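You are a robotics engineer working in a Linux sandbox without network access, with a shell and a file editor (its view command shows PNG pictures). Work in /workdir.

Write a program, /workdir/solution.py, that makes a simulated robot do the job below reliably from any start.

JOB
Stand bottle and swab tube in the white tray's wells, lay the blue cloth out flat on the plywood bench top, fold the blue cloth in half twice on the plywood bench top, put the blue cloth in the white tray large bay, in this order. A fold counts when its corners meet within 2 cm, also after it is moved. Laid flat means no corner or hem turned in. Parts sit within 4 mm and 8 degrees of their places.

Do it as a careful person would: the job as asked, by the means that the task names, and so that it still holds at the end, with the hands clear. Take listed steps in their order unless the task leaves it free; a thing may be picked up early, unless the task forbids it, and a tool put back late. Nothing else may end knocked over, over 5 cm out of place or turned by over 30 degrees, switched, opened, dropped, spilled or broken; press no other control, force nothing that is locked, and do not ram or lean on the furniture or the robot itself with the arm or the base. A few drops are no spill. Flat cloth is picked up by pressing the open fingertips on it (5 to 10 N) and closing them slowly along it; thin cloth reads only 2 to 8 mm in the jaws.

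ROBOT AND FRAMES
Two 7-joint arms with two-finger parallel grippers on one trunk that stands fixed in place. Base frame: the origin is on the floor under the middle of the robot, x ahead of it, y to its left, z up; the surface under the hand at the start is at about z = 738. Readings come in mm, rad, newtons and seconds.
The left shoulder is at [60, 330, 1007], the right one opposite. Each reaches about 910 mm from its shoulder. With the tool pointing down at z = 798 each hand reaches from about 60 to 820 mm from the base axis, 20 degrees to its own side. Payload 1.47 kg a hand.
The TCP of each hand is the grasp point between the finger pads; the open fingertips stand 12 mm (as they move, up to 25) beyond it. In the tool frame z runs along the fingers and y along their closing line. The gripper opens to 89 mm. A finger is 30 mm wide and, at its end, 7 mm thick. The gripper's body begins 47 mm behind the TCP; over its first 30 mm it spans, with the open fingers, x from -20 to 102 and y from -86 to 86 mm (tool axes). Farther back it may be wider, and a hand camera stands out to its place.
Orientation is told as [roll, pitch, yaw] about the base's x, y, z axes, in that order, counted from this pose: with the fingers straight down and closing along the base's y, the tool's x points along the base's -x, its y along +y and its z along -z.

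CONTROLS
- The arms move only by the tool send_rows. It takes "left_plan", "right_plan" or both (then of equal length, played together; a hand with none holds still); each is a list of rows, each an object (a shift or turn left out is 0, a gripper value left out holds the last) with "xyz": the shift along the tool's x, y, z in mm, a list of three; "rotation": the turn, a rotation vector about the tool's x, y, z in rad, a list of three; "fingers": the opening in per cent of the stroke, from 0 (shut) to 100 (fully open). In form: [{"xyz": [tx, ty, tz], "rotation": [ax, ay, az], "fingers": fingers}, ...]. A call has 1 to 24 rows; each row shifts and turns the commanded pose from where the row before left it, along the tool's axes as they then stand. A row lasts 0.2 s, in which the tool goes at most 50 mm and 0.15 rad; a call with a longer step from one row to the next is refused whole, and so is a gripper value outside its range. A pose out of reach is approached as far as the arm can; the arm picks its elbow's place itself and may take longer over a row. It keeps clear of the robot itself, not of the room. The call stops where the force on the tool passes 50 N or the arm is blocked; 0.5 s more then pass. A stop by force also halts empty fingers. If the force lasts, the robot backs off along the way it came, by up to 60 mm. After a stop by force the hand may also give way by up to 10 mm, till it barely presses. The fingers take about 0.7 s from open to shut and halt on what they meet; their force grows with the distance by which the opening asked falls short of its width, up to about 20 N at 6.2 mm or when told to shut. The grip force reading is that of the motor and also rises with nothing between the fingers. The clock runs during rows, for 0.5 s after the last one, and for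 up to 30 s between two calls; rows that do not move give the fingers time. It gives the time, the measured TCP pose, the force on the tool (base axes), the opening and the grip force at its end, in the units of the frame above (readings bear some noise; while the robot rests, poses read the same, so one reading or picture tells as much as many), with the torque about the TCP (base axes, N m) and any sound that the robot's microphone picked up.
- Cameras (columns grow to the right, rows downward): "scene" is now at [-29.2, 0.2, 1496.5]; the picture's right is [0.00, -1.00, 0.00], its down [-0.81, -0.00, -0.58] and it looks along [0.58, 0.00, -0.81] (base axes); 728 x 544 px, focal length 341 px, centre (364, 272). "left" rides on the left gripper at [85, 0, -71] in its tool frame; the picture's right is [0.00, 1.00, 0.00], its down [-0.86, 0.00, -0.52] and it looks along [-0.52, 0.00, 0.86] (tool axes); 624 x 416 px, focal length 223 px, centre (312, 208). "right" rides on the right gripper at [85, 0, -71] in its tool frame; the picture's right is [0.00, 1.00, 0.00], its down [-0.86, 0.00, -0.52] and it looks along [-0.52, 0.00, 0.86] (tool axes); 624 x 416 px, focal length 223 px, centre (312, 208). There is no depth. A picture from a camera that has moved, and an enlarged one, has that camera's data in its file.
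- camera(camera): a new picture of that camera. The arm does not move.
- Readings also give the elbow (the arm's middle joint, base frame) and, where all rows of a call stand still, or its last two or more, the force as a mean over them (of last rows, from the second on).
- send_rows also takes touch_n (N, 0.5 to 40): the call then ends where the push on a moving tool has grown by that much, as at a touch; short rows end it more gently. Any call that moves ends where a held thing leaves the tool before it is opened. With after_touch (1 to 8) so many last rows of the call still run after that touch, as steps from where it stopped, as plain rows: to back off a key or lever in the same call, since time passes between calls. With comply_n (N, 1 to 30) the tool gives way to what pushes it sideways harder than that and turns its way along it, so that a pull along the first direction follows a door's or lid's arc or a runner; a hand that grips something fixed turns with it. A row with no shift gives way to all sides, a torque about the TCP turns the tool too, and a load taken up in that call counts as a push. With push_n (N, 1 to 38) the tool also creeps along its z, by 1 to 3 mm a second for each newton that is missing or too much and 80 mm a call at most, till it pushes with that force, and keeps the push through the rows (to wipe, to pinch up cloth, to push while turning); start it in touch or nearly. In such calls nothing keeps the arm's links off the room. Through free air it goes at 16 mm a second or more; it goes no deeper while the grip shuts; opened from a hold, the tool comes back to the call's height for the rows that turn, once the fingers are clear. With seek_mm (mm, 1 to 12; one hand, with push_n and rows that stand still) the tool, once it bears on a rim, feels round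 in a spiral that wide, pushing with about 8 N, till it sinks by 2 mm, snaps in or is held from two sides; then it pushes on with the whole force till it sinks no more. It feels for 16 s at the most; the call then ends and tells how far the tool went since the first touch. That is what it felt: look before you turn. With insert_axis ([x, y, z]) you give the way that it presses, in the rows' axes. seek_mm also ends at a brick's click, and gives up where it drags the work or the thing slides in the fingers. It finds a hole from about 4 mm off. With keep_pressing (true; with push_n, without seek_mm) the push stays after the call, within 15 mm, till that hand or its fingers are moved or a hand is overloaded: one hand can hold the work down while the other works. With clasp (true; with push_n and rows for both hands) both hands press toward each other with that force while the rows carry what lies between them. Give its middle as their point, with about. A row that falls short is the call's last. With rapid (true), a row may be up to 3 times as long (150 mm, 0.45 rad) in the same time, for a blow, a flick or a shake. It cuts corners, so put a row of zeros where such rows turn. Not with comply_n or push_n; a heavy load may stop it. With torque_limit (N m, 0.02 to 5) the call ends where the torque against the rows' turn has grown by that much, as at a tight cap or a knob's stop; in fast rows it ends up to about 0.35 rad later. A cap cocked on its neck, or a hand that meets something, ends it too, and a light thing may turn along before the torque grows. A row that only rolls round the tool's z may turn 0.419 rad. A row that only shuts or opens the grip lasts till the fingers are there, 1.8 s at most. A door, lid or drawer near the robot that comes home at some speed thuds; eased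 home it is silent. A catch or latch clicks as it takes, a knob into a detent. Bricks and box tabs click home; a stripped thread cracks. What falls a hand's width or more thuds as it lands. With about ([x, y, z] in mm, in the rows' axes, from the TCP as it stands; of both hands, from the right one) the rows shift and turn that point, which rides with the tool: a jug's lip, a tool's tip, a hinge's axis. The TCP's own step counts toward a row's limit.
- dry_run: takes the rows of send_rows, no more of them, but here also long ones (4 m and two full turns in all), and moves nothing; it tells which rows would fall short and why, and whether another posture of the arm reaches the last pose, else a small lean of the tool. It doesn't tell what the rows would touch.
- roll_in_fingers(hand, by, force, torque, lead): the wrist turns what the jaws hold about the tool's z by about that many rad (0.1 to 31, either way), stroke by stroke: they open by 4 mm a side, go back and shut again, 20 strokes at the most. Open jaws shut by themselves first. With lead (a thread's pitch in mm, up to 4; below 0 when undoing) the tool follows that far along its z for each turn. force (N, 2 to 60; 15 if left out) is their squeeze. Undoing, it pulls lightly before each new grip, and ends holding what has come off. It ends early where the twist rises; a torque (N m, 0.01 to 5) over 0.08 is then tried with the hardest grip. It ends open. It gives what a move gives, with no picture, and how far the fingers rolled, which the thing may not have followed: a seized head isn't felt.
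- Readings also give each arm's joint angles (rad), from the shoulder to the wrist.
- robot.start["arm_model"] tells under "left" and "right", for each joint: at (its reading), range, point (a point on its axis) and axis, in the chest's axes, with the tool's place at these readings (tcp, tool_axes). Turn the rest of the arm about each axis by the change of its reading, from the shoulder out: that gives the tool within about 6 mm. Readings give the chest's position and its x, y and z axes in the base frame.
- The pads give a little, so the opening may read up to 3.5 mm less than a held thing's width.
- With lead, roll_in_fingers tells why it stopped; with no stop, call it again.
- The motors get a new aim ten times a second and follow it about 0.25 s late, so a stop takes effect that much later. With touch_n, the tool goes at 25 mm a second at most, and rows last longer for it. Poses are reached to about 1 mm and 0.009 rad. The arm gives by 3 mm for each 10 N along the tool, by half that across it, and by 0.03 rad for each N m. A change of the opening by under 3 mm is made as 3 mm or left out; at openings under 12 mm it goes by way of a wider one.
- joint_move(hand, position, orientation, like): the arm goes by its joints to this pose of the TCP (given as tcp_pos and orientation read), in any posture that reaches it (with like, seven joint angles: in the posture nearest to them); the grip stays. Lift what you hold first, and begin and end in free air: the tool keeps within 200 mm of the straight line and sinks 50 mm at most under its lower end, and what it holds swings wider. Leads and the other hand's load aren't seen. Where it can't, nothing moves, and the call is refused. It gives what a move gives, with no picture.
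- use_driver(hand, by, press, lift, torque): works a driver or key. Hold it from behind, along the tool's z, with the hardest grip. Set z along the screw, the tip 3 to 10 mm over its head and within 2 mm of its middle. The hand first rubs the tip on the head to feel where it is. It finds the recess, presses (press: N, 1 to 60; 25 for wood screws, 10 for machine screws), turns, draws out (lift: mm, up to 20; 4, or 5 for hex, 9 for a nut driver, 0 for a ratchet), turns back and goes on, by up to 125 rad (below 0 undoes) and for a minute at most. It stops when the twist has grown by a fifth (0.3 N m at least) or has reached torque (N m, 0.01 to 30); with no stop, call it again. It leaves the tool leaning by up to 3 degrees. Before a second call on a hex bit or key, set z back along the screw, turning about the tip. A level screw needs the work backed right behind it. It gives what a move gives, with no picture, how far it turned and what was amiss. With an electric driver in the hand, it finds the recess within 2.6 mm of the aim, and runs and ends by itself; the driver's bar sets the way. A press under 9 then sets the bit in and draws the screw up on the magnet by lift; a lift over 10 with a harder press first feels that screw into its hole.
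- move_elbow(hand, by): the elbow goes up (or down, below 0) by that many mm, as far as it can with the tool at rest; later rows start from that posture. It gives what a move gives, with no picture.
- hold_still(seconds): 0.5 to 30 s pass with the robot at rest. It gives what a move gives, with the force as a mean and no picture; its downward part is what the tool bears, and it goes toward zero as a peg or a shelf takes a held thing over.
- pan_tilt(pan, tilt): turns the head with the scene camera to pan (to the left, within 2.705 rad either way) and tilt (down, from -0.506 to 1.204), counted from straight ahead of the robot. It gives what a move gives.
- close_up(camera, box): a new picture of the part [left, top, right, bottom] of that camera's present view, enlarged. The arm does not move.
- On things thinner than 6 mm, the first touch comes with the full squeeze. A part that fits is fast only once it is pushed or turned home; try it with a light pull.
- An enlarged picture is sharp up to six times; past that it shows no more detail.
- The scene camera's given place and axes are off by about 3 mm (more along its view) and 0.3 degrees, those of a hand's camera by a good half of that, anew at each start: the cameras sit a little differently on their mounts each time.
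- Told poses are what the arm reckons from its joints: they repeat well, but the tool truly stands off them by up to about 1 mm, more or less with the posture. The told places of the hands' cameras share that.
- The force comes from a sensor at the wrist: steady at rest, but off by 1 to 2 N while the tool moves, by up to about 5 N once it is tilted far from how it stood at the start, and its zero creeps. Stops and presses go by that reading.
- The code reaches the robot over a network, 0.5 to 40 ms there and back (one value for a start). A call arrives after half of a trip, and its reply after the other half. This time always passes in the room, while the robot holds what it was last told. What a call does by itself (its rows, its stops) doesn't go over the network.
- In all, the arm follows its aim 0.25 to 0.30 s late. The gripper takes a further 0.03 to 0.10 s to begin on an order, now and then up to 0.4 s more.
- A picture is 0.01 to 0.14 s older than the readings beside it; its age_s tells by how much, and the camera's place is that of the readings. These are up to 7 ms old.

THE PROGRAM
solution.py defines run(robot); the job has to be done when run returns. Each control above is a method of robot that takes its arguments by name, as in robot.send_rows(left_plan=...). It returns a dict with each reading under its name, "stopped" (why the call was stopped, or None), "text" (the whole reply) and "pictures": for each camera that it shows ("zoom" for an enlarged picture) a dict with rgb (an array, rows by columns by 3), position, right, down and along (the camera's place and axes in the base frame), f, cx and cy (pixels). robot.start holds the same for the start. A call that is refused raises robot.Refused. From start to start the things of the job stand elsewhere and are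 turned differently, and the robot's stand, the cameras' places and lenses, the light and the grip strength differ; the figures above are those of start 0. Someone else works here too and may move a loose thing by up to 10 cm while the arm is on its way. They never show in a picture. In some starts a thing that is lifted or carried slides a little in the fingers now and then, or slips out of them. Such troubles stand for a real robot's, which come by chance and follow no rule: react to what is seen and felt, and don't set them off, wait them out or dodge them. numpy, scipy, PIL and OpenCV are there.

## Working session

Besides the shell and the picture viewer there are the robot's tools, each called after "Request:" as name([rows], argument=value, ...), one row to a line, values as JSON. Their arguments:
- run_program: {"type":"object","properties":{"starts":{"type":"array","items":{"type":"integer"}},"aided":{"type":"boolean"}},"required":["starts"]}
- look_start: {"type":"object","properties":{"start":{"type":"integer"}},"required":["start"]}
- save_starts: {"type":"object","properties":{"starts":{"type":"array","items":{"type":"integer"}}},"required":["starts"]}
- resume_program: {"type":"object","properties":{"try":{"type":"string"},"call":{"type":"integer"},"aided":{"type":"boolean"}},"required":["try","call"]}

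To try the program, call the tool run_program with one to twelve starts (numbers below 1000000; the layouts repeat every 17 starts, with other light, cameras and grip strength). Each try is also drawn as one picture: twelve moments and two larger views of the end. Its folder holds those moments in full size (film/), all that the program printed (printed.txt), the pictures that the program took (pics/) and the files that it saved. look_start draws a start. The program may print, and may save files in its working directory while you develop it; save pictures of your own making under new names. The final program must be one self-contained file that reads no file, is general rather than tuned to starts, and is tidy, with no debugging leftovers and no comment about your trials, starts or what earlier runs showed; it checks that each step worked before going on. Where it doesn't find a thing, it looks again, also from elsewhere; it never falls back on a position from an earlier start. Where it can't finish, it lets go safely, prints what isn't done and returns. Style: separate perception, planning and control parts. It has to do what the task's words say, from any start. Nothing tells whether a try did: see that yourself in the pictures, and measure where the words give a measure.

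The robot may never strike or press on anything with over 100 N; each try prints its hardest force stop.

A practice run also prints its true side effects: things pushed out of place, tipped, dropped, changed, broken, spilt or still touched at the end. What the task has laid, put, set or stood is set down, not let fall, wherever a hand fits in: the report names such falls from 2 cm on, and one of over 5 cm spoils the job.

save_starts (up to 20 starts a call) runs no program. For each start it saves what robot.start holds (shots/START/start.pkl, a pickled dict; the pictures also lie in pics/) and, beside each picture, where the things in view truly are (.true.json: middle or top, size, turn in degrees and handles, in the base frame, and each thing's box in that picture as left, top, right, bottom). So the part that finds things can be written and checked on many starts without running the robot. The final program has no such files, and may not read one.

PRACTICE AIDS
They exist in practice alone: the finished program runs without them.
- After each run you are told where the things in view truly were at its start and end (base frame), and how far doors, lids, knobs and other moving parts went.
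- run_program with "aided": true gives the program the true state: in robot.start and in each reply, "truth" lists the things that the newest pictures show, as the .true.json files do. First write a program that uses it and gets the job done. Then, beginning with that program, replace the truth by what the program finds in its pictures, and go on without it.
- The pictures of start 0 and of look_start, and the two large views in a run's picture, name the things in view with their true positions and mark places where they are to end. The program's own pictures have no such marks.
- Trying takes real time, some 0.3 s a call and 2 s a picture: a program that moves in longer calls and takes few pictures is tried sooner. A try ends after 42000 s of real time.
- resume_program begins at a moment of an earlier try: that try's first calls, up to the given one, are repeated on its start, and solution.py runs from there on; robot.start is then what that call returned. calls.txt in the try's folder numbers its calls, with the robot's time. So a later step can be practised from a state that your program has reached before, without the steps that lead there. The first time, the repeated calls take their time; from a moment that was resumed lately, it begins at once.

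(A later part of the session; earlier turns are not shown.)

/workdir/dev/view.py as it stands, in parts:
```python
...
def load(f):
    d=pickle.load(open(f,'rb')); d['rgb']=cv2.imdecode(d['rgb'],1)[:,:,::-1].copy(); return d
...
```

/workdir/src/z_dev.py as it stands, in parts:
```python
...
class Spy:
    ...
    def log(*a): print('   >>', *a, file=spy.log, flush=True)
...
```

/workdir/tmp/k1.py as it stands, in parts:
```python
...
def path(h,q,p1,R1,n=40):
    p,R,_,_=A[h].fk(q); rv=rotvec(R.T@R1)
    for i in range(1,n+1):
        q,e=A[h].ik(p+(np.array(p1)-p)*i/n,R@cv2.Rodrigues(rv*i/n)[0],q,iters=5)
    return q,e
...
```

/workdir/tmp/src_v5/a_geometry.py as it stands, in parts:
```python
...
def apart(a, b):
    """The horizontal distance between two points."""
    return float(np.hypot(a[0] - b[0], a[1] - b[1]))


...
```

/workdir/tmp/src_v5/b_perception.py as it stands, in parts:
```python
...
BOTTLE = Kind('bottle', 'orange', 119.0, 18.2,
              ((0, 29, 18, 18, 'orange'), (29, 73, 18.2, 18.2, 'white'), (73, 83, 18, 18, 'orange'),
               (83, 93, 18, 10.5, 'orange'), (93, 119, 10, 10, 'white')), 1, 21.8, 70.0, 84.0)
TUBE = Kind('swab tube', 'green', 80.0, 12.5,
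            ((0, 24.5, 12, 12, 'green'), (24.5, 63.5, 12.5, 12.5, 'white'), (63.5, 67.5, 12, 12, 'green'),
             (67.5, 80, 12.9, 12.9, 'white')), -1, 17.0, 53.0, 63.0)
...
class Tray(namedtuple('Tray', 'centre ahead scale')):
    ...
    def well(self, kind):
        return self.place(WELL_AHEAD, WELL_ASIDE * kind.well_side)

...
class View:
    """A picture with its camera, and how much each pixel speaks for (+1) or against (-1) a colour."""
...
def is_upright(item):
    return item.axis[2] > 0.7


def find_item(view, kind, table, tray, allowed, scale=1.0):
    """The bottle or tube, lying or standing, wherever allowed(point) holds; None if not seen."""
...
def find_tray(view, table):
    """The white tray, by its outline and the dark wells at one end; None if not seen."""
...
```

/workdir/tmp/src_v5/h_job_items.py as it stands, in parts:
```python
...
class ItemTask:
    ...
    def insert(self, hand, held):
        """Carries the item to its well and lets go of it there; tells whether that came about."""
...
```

```bash
cd /workdir && python dev/view.py 3 620 runs/062_start45/snap12[1245]*.pkl runs/062_start45/snap001*.pkl runs/062_start38/snap069*; sed -n 110,421p src/b_perception.py
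```

```text
            value = np.minimum.reduce([ramp(0.68 * warmth - (red - blue), 0.12 * warmth), ramp(red + 0.16, 0.06),
                                       ramp(0.16 - blue, 0.08), ramp(light - wood_light + 0.8, 0.2)])
        elif colour == 'dark':
            value = ramp(wood_light - light - 0.75, 0.25)
        else:
            value = np.minimum.reduce([ramp(0.2 - np.abs(red - wood_red), 0.05),
                                       ramp(0.35 - np.abs(blue - wood_blue), 0.1), ramp(light - wood_light + 0.6, 0.1)])
        return np.where(self.hidden[region], 0, value).astype(np.float32)

    def project(self, points):
        d = (np.asarray(points) - self.position) @ self.axes.T
        return self.centre + self.focal * d[..., :2] / np.maximum(d[..., 2:], 1)

    def ground(self, pixels, z):
        """Where the rays through these pixels meet the level z."""
        d = (np.asarray(pixels, float) - self.centre) / self.focal
        rays = d @ self.axes[:2] + self.axes[2]
        return self.position + rays * (z - self.position[2]) / np.minimum(rays[..., 2:], -1e-3)

    def region(self, points):
        """The part of the picture that holds these points, as slices."""
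        pixels = self.project(points)
        low = np.clip(np.floor(pixels.min(axis=0)), 0, self.size - 2).astype(int)
        high = np.clip(np.ceil(pixels.max(axis=0)), low + 2, self.size).astype(int)
        return np.s_[low[1]:high[1], low[0]:high[0]]

    def sample(self, image, points):
        """An image's values where a two-dimensional array of points is seen; zero out of view."""
        return cv2.remap(image, self.project(points).astype(np.float32), None, cv2.INTER_LINEAR)


def cube(centre, half):
    return np.asarray(centre) + half * np.array(list(itertools.product((-1, 1), repeat=3)))


class Plan:
    """A level grid, to see pictures as from above."""

    def __init__(self, low, high, z, cell):
        self.low, self.z, self.cell = np.array(low[:2], float), z, cell
        counts = np.round((np.array(high[:2]) - self.low) / cell).astype(int) + 1
        self.points = self.place(np.stack(np.meshgrid(*map(np.arange, counts)), axis=-1))

    def place(self, cells):
        xy = self.low + self.cell * np.asarray(cells, float)
        return np.concatenate([xy, np.full(xy.shape[:-1] + (1,), self.z)], axis=-1)

    def fill(self, polygon):
        image = np.zeros(self.points.shape[:2], np.uint8)
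        cells = (np.asarray(polygon)[:, :2] - self.low) / self.cell
        cv2.fillPoly(image, [np.round(cells * 16).astype(np.int32)], 1, shift=4)
        return image


def blobs(mask, smallest):
    """The outlines of a mask's blobs, largest first."""
    contours = cv2.findContours(mask.astype(np.uint8), cv2.RETR_EXTERNAL, cv2.CHAIN_APPROX_NONE)[0]
    return [c[:, 0] for c in sorted(contours, key=cv2.contourArea, reverse=True) if cv2.contourArea(c) >= smallest]


def disc(size):
    return cv2.getStructuringElement(cv2.MORPH_ELLIPSE, (size, size))


def paint(image, pixels, value):
    """Fills the convex hull of these pixels."""
    hull = cv2.convexHull(np.round(np.clip(pixels, -2e4, 2e4) * 16).astype(np.int32))
    cv2.fillConvexPoly(image, hull, value, shift=4)


def climb(score, start, steps, rounds=2):
    """The parameters near `start` with the highest score."""
    best = np.array(start, float)
    for count in range(rounds):
        simplex = np.vstack([np.zeros(len(best)), np.eye(len(best))]) * (-0.5) ** count
        result = minimize(lambda x: -score(best + x * steps), simplex[0], method='Nelder-Mead',
                          options={'initial_simplex': simplex, 'xatol': 0.03, 'fatol': 1e-3, 'maxfev': 130})
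        best = best + result.x * steps
    return best, -result.fun


class ItemMatcher:
    """Scores poses of a bottle or tube by how well its bands cover the colours in a picture."""

    def __init__(self, view, kind, near, reach):
        self.view, self.kind = view, kind
        region = view.region(cube(near, reach))
        view.sample_wood(region)
        self.origin = np.array([region[1].start, region[0].start])
        colour, white = view.evidence(kind.colour, region), view.evidence('white', region)
        seen = view.evidence('blue', region) < 0
        self.gain = np.stack([0 * colour, colour * seen, 0.6 * white * seen,
                              -np.maximum(colour, 0), -0.3 * np.maximum(white, 0)]).reshape(5, -1)
        self.labels = np.zeros(colour.shape, np.uint8)

    def draw(self, foot, axis, scale):
        """Labels the bands 1 and 2, and a rim round them 3 and 4."""
        across = unit(np.cross(axis, UP if abs(axis[2]) < 0.7 else AHEAD))
        circle = CIRCLE[:, :2] @ np.array([across, np.cross(axis, across)])
        eye = (self.view.position - foot) @ axis / scale
        bands = sorted(self.kind.bands, key=lambda band: -max(band[0] - eye, eye - band[1]))
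        self.labels[:] = 0
        for grow, offset in ((4, 2), (0, 0)):
            for start, end, first, second, colour in bands:
                points = np.vstack([axis * (start - grow) + circle * (first + grow),
                                    axis * (end + grow) + circle * (second + grow)])
                paint(self.labels, self.view.project(foot + scale * points) - self.origin,
                      offset + (2 if colour == 'white' else 1))
        return self.labels

    def score(self, foot, axis, scale):
        labels = self.draw(foot, axis, scale).ravel()
        covered = np.flatnonzero(labels)
        pixels_per_mm = self.view.focal / max((self.near - self.view.position) @ self.view.axes[2], 40)
        area = 2 * self.kind.radius * self.kind.length * pixels_per_mm ** 2
        return float(self.gain[labels[covered], covered].sum()) / area - 8 * max(abs(scale - 1) - 0.03, 0)

    def fit(self, pose, start, steps, rounds=2):
        """Fits the parameters of pose(*parameters) -> foot, axis, scale; scores by the share that agrees."""
        foot, axis, _ = pose(*start)
        self.near = foot + axis * self.kind.length / 2
        best, _ = climb(lambda x: self.score(*pose(*x)), start, np.array(steps), rounds)
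        labels = self.draw(*pose(*best)).ravel()
        covered = np.flatnonzero(labels)
        possible = np.sum(labels == 1) + 0.6 * np.sum(labels == 2)
        return Item(*pose(*best), float(self.gain[labels[covered], covered].sum()) / max(possible, 50))

    def lying(self, middle, direction, floor, rounds=2):
        def pose(x, y, angle, scale):
            axis = heading(angle)
            return np.array([x, y, floor + self.kind.radius]) - axis * self.kind.length * scale / 2, axis, scale
        return self.fit(pose, [middle[0], middle[1], direction, 1], [5, 5, 0.15, 0.03], rounds)

    def standing(self, foot, scale, rounds=2):
        return self.fit(lambda x, y: (np.array([x, y, foot[2]]), UP, scale), foot[:2], [4, 4], rounds)

    def held(self, item, tool):
        """An item between the pads can only shift and swing in their plane."""
        def pose(across, along, swing):
            rotation = turn(tool.R[:, 1] * swing)
            foot = tool.p + rotation @ (item.foot - tool.p) + tool.R @ [across, 0, along]
            return foot, rotation @ item.axis, item.scale
        return self.fit(pose, [0, 0, 0], [3, 3, 0.08], 3)


def middle_of(item, kind):
    return item.foot + item.axis * kind.length * item.scale / 2


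def is_upright(item):
    return item.axis[2] > 0.7


def find_item(view, kind, table, tray, allowed, scale=1.0):
    """The bottle or tube, lying or standing, wherever allowed(point) holds; None if not seen."""
    view.sample_wood(np.s_[:, :])
    mask = cv2.morphologyEx((view.evidence(kind.colour) > 0).astype(np.uint8), cv2.MORPH_OPEN, disc(3))
    spots = []
    for outline in blobs(mask, 8):
        points = view.ground(outline, table + kind.radius)
        area = cv2.contourArea(points[:, :2].astype(np.float32))
        if 60 < area < 12 * kind.radius * kind.length and allowed(points.mean(axis=0)):
            spots.append((area, outline.mean(axis=0)))
    found = []
    for _, pixel in sorted(spots, key=lambda spot: -spot[0])[:4]:
        spot = view.ground(pixel, table + kind.radius)
        floor = table + (TRAY_FLOOR if tray.distance(spot) < 0 else 0)
        matcher = ItemMatcher(view, kind, spot + UP * 30, kind.length)
        matcher.near = spot
        first_band = kind.bands[0][1] / 2
        angle = max(np.arange(0, 2 * np.pi, 0.3), key=lambda a: matcher.score(spot - heading(a) * first_band, heading(a), 1))
        found.append(matcher.lying(spot + heading(angle) * (kind.length / 2 - first_band), angle, floor, 1))
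        feet = [at_height(view.ground(pixel, floor + height), floor) for height in np.arange(10, kind.length, 9)]
        found.append(matcher.standing(max(feet, key=lambda foot: matcher.score(foot, UP, scale)), scale, 1))
    best = max(found, key=lambda item: item.score, default=None)
    return best if best and best.score > 0.3 else None


def refine_item(view, kind, item):
    """The item's place from a picture that shows it near where it is expected; None if it is not there."""
    middle = middle_of(item, kind)
    matcher = ItemMatcher(view, kind, middle, 0.5 * kind.length + 25)
    if is_upright(item):
        better = matcher.standing(item.foot, item.scale, 3)
    else:
        better = matcher.lying(middle, bearing(item.axis), item.foot[2] - kind.radius, 3)
    return better if better.score > 0.25 and apart(middle_of(better, kind), middle) < 25 else None


def find_tray(view, table):
    """The white tray, by its outline and the dark wells at one end; None if not seen."""
    view.sample_wood(np.s_[:, :])
    plan = Plan((150, -450), (1000, 800), table + TRAY_HEIGHT / 2, 2.0)
    filled = np.maximum(view.evidence('white'), view.evidence('blue'))
    mask = cv2.morphologyEx((view.sample(view.evidence('white'), plan.points) > 0).astype(np.uint8),
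                            cv2.MORPH_CLOSE, disc(5))
    best, best_score = None, 0.6
    for outline in blobs(mask, 3000)[:4]:
        centre, size, degrees = cv2.minAreaRect(outline)
        if not (260 < max(size) * plan.cell < 400 and 180 < min(size) * plan.cell < 300):
            continue
        centre, angle = plan.place(centre), np.radians(degrees) + (np.pi / 2 if size[0] < size[1] else 0)
        region = view.region(cube(centre, 210) * [1, 1, 0] + UP * table)
        view.sample_wood(region)
        gain = np.maximum(view.evidence('white', region), np.minimum(filled[region], 0))
        image = np.zeros(gain.shape, np.uint8)

        def tray_at(x, y, direction, scale):
            return Tray(np.array([x, y, table]), heading(direction), scale)

        def score(parameters):
            outline = tray_at(*parameters).outline()
            image[:] = 0
            paint(image, view.project(np.vstack([outline + UP * 6, outline + UP * TRAY_HEIGHT]))
                  - [region[1].start, region[0].start], 1)
            return float(gain[image > 0].sum())

        area = max(1.0, cv2.contourArea(cv2.convexHull(view.project(tray_at(*centre[:2], angle, 1).outline()).astype(np.float32))))
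        (x, y, angle, scale), value = climb(lambda p: score(p) / area, [*centre[:2], angle, 1], np.array([5, 5, 0.04, 0.03]))
        around = Tray(np.array([x, y, table]), heading(angle), 1.2 * scale).outline()
        on_wood = np.mean(view.sample(view.red - view.blue, around[None]) > 0.2) > 0.5
        if value > best_score and 0.88 < scale < 1.12 and on_wood:
            def darkness(tray):
                rings = [tray.well(kind) + CIRCLE * kind.well_radius * share + UP * 14
                         for kind in (BOTTLE, TUBE) for share in (0.8, 1.0, 1.2)]
                return -view.sample(view.light, np.array(rings)).mean()
            best = max((tray_at(x, y, a, scale) for a in (angle, angle + np.pi)), key=darkness)
            best_score = value
    return best


def find_well(view, kind, guess, scale):
    """The middle of an empty well near a guess, by the edges of its dark ring; None if not there."""
    fine = np.array([heading(a) for a in np.linspace(0, 2 * np.pi, 72, endpoint=False)])
    toward_eye = fine @ level(view.position - guess) > 0
    outer_z, inner_z = np.where(toward_eye, TRAY_FLOOR, WELL_TOP), np.full(72, WELL_TOP)

    def contrasts(centres, size):
        radius = kind.well_radius * size
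        def light(r, z):
            return view.sample(view.light, centres[:, None] + fine * r + UP * z[:, None])
        outer = light(radius + 1.2, outer_z) - light(radius - 1.2, outer_z)
        inner = light(radius - WELL_WALL - 1.2, inner_z) - light(radius - WELL_WALL + 1.2, inner_z)
        return np.clip(np.hstack([outer, inner[:, toward_eye]]), -0.35, 0.35)

    grid = Plan(guess - 16, guess + 16, guess[2], 1.0).points.reshape(-1, 3)
    start = grid[np.argmax(contrasts(grid, scale).mean(axis=1))]
    (x, y, size), _ = climb(lambda p: 10 * contrasts(np.array([[p[0], p[1], guess[2]]]), p[2]).mean(),
                            [*start[:2], scale], np.array([0.7, 0.7, 0.03]))
    centre = np.array([x, y, guess[2]])
    return centre if np.mean(contrasts(centre[None], size) > 0.04) > 0.6 and abs(size - scale) < 0.1 else None


def find_bench(view, table, tray):
    """The plywood top, by its front edge and its right edge; None if not seen."""
    plan = Plan((100, -800), (900, 500), table, 2.0)
    view.sample_wood(view.region(cube(tray.centre, 330) * [1, 1, 0] + UP * table))
    mask = cv2.morphologyEx((view.sample(view.evidence('wood'), plan.points) > 0).astype(np.uint8), cv2.MORPH_OPEN, disc(3))
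    outlines = blobs(cv2.morphologyEx(mask, cv2.MORPH_CLOSE, disc(3)), 20000)
    if not outlines:
        return None
    points = plan.place(outlines[0])

    def best_line(points, normals):
        """The line that most points lie on, among those that have the top on their inner side."""
        options = []
        for normal in normals:
            offsets = points @ normal
            outer = np.sort(offsets[offsets < offsets.min() + 120])
            counts = np.searchsorted(outer, outer + 4) - np.arange(len(outer))
            options.append((counts.max(), outer[counts.argmax()] + 2, normal))
        return max(options, key=lambda option: option[0])

    inner = points[(points[:, 0] > 110) & (points[:, 0] < 890) & (np.abs(points[:, 1] + 150) < 640)]
    count, front, ahead = best_line(inner, [heading(a) for a in np.arange(-0.5, 0.5, 0.004)])
    other_count, right, left = best_line(inner, [left_of(ahead)])
    return Bench(ahead * front + left * right + UP * table, ahead) if min(count, other_count) > 40 else None


FINGERTIP_ROUNDING = 1.75


def fingertip_error(view, tool):
    """How far the camera truly sits from its told place, judged by the shut fingertips; None if unclear."""
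    across, along = np.meshgrid(np.arange(-16, 16.01, 0.1), np.arange(-10, 14.01, 0.1))
    tip = tool.p + tool.R @ [FINGER_HALF_WIDTH, 0, fingertip(0)]
    light = view.sample(view.light, tip + across[..., None] * view.axes[0] + along[..., None] * view.axes[1])
    black = light < (np.percentile(light, 10) + np.percentile(light[:30], 50)) / 2
    rows = np.flatnonzero(black.sum(axis=1) > 60)
    if not len(rows) or not 30 < rows[0] < 170:
        return None
    band = black[rows[0] + 10:rows[0] + 60]
    sideways = np.median([(across[0, row][0] + across[0, row][-1]) / 2 for row in band if row.any()])
    error = -sideways * view.axes[0] - (along[rows[0], 0] - FINGERTIP_ROUNDING) * view.axes[1]
    return error if norm(error) < 7 else None


def free_spot(view, bench, wish, clearance):
    """The point of bare plywood nearest to `wish` that has this much room round it."""
    plan = Plan(wish - 300, wish + 300, bench.corner[2], 4.0)
    view.sample_wood(view.region(plan.points[::20, ::20].reshape(-1, 3)))
    bare = cv2.morphologyEx((view.sample(view.evidence('wood'), plan.points) > 0).astype(np.uint8), cv2.MORPH_CLOSE, disc(3))
    bare[np.minimum(*bench.coordinates(plan.points)) < 0] = 0
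    room = cv2.distanceTransform(bare, cv2.DIST_L2, 5) * plan.cell
    cost = np.linalg.norm(plan.points - wish, axis=2) + 20 * np.maximum(clearance - room, 0)
    return plan.points[np.unravel_index(cost.argmin(), cost.shape)]


def cloth_over(view, point, reach):
    """Whether blue cloth hides most of what lies within reach of a point."""
    rings = np.array([point + CIRCLE * r for r in np.linspace(0, reach, 6)])
    return np.mean(view.sample(view.evidence('blue'), rings) > 0) > 0.5
```

View /workdir/tmp/a.png

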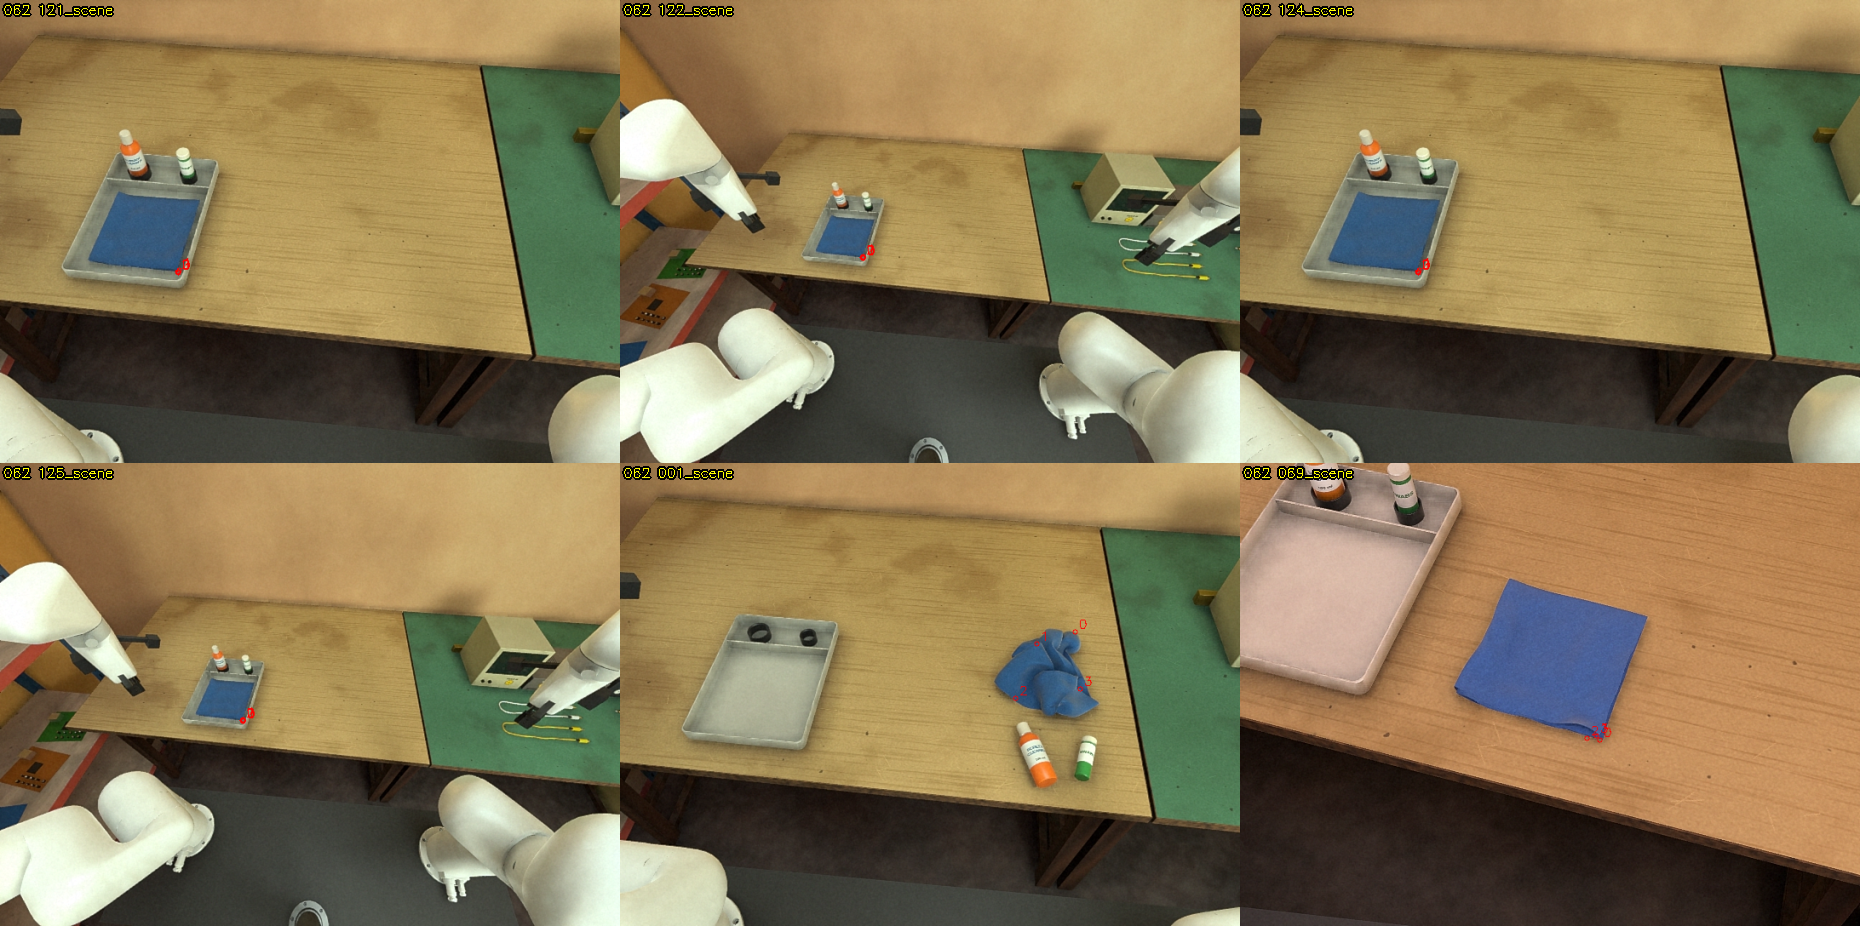

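```bash
cd /workdir && cat dev/lib.py; cat > tmp/t.py <<'EOF'
import sys; sys.path.insert(0,'dev')
from lib import *
from view import load
import glob
for r in sorted(glob.glob('runs/062*')+glob.glob('runs/056*')):
    if 'G3' not in open(r+'/printed.txt').read()[-70:]: continue
    for f in sorted(glob.glob(r+'/snap*'))[-2-2*('062_start45' in r):]:
        d=load(f); v=View(d); z=d['table']; t=find_tray(v,z); T={k:[x for x in d['truth'] if k in x['name']][0] for k in ('cleaning tray','bottle','tube')}
        out=[f[5:-4]]
        if t is None: print(*out,'NO TRAY'); continue
        out.append((t.centre-T['cleaning tray']['centre'])[:2].round())
        for kind,k in ((BOTTLE,'bottle'),(TUBE,'tube')):
            it=find_item(v,kind,z,t,lambda p:p[0]<900)
            out+=[None] if it is None else [is_upright(it),(it.foot-T[k]['centre'])[:2].round(),'%.0f'%apart(it.foot,t.well(kind)),'%.2f'%it.score]
        print(*out)
EOF
python tmp/t.py
```

```text
import glob,sys; sys.path.insert(0,'/workdir/dev')
exec(''.join(open(f).read() for f in sorted(glob.glob('/workdir/src/[a-y]_*.py'))))
import view, pickle
np.set_printoptions(precision=2, suppress=True, linewidth=170)
056_start34/snap081_scene NO TRAY
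056_start34/snap082_scene NO TRAY
056_start37/snap076_scene [5. 5.] False [ 167. -947.] 965 0.66 True [6. 6.] 4 0.50
056_start37/snap077_scene [5. 5.] False [ 165. -947.] 965 0.66 True [6. 6.] 4 0.50
056_start41/snap124_scene [-3.  0.] True [4. 3.] 10 0.57 True [-1.  1.] 3 0.51
056_start41/snap125_scene [-3. -0.] True [4. 3.] 10 0.56 True [-1.  1.] 3 0.51
056_start45/snap108_scene NO TRAY
056_start45/snap109_scene [3. 4.] True [11.  6.] 12 0.54 True [5. 4.] 4 0.52
062_start35/snap124_scene NO TRAY
062_start35/snap125_scene NO TRAY
062_start36/snap209_scene NO TRAY
062_start36/snap210_scene NO TRAY
062_start37/snap079_scene [5. 5.] False [ 168. -946.] 965 0.64 True [5. 6.] 4 0.49
062_start37/snap080_scene [5. 5.] False [ 166. -947.] 965 0.69 True [6. 6.] 4 0.50
062_start39/snap155_scene NO TRAY
062_start39/snap156_scene NO TRAY
062_start40/snap204_scene [ 6. 12.] True [11. 14.] 4 0.56 True [ 219. -953.] 992 0.54
062_start40/snap205_scene [ 6. 12.] True [14. 16.] 9 0.55 True [10. 11.] 5 0.54
062_start42/snap146_scene [-1.  1.] True [2. 3.] 6 0.66 True [1. 1.] 5 0.53
062_start42/snap147_scene [-1.  1.] True [2. 3.] 6 0.66 True [1. 2.] 5 0.50
062_start43/snap111_scene NO TRAY
062_start43/snap112_scene NO TRAY
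062_start44/snap208_scene NO TRAY
062_start44/snap209_scene NO TRAY
062_start45/snap124_scene NO TRAY
062_start45/snap125_scene [2. 3.] True [11.  6.] 12 0.58 None
062_start45/snap126_scene NO TRAY
062_start45/snap127_scene [2. 3.] True [11.  6.] 12 0.59 True [6. 5.] 5 0.52
```

```bash
cd /workdir && cat > dev/curl.py <<'EOF'
import sys,glob,re,numpy as np,ast
for r in sorted(sum([glob.glob('runs/%s_*'%a) for a in sys.argv[1:]],[])):
    out=[r[-2:]]; last=None; zs=None
    for l in open(r+'/log.txt'):
        m=re.search(r'>> #\d+ [\d.]+ (single|pair) \w+ (.*) lead',l)
        if m:
            if zs: out.append(zs)
            zs=None; out.append('+'.join(w[0] if int(w[2:])<50 else '-' for w in m[2].split()))
        if '>> state' in l and float(l.split()[3])>0.93:
            o=np.array(ast.literal_eval(l[l.index('[['):])); z=o[:,2]-o[:,2].min(); zs='['+' '.join('%.0f'%v for v in z)+']'
        if ' fold1 ' in l: out.append((zs or '')+'F'); zs=None
        if '>> layers' in l and '3.' in l: out.append('top%d'%np.argmax([float(x) for x in re.findall(r'-?\d+\.?\d*',l)]))
    print(*out)
EOF
python dev/curl.py 062
```

```text
34 3 3+1 1+2 [0 14 0 0]F top2 - 3 -+2 2+3 3+0 [3 15 1 0] 2+3 [3 15 0 0]F top1 1 - 0 -+- 0+2 2+3 0+1 [4 16 0 0] 2+3 [3 18 0 0] 3+0 [3 18 0 0]F top2
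35 3 3+1 0+3 0+1 [4 0 0 15] 0+1 [0 0 0 15]F top0
36 3 3+0 2+3 2+3 0+1 [0 2 0 0]F top1 1 2+3 0+1 [0 0 10 0]F top1 1 -+- -+- 3+2 -+3 -+- 3+2 2+1 [4 2 0 0]F top3
37 3 1+2 0+1 2+3 [0 10 0 0]F top3
38 3 3+2 0+1 [0 0 0 0]F top3 3 - 1 3 - 1+3 3+2 1+0 [0 18 4 0] 0+3 [0 18 4 0] 3+2 [0 18 0 0] 1+0 [0 18 0 0] 3+2
39 3 3+- 2+3 0+1 [0 0 4 0]F top3 - 2 - - 2 - 1+3 0+3 [0 20 1 21] 3+2 [0 19 0 6]F top0
40 3 3+1 2+3 [0 1 0 9] 1+2 [0 6 0 10]F top2 1 3 0+3 1+0 0+3 [15 0 3 15] 2+1 [8 0 0 11] 2+1 [9 0 0 11]F top3
41 3 3+1 2+3 0+- 0+- 2+3 2+3 1 3+- 0+1 [20 0 4 2] 3+0 [9 4 4 0] 2+3
42 3 1+- 3+0 [0 7 0 0]F top2 1 0+1 1+2 [0 0 1 0] 2+3 [0 0 1 0]F top1
43 3 1 3+1 2+3 [3 9 0 2] 3+0 [6 8 0 0]F top2
44 3 3 -+- 3 -+- 1+0 0+3 [4 18 0 0] 2+1 [4 13 0 0]F top3 1 0 2 2+0 0+3 -+0 3+2 [8 0 0 0] 0+3 [2 10 0 0]F top1
45 - -+3 3+0 0+1 [0 8 0 0] 2+3 [0 8 0 0]F top0
```

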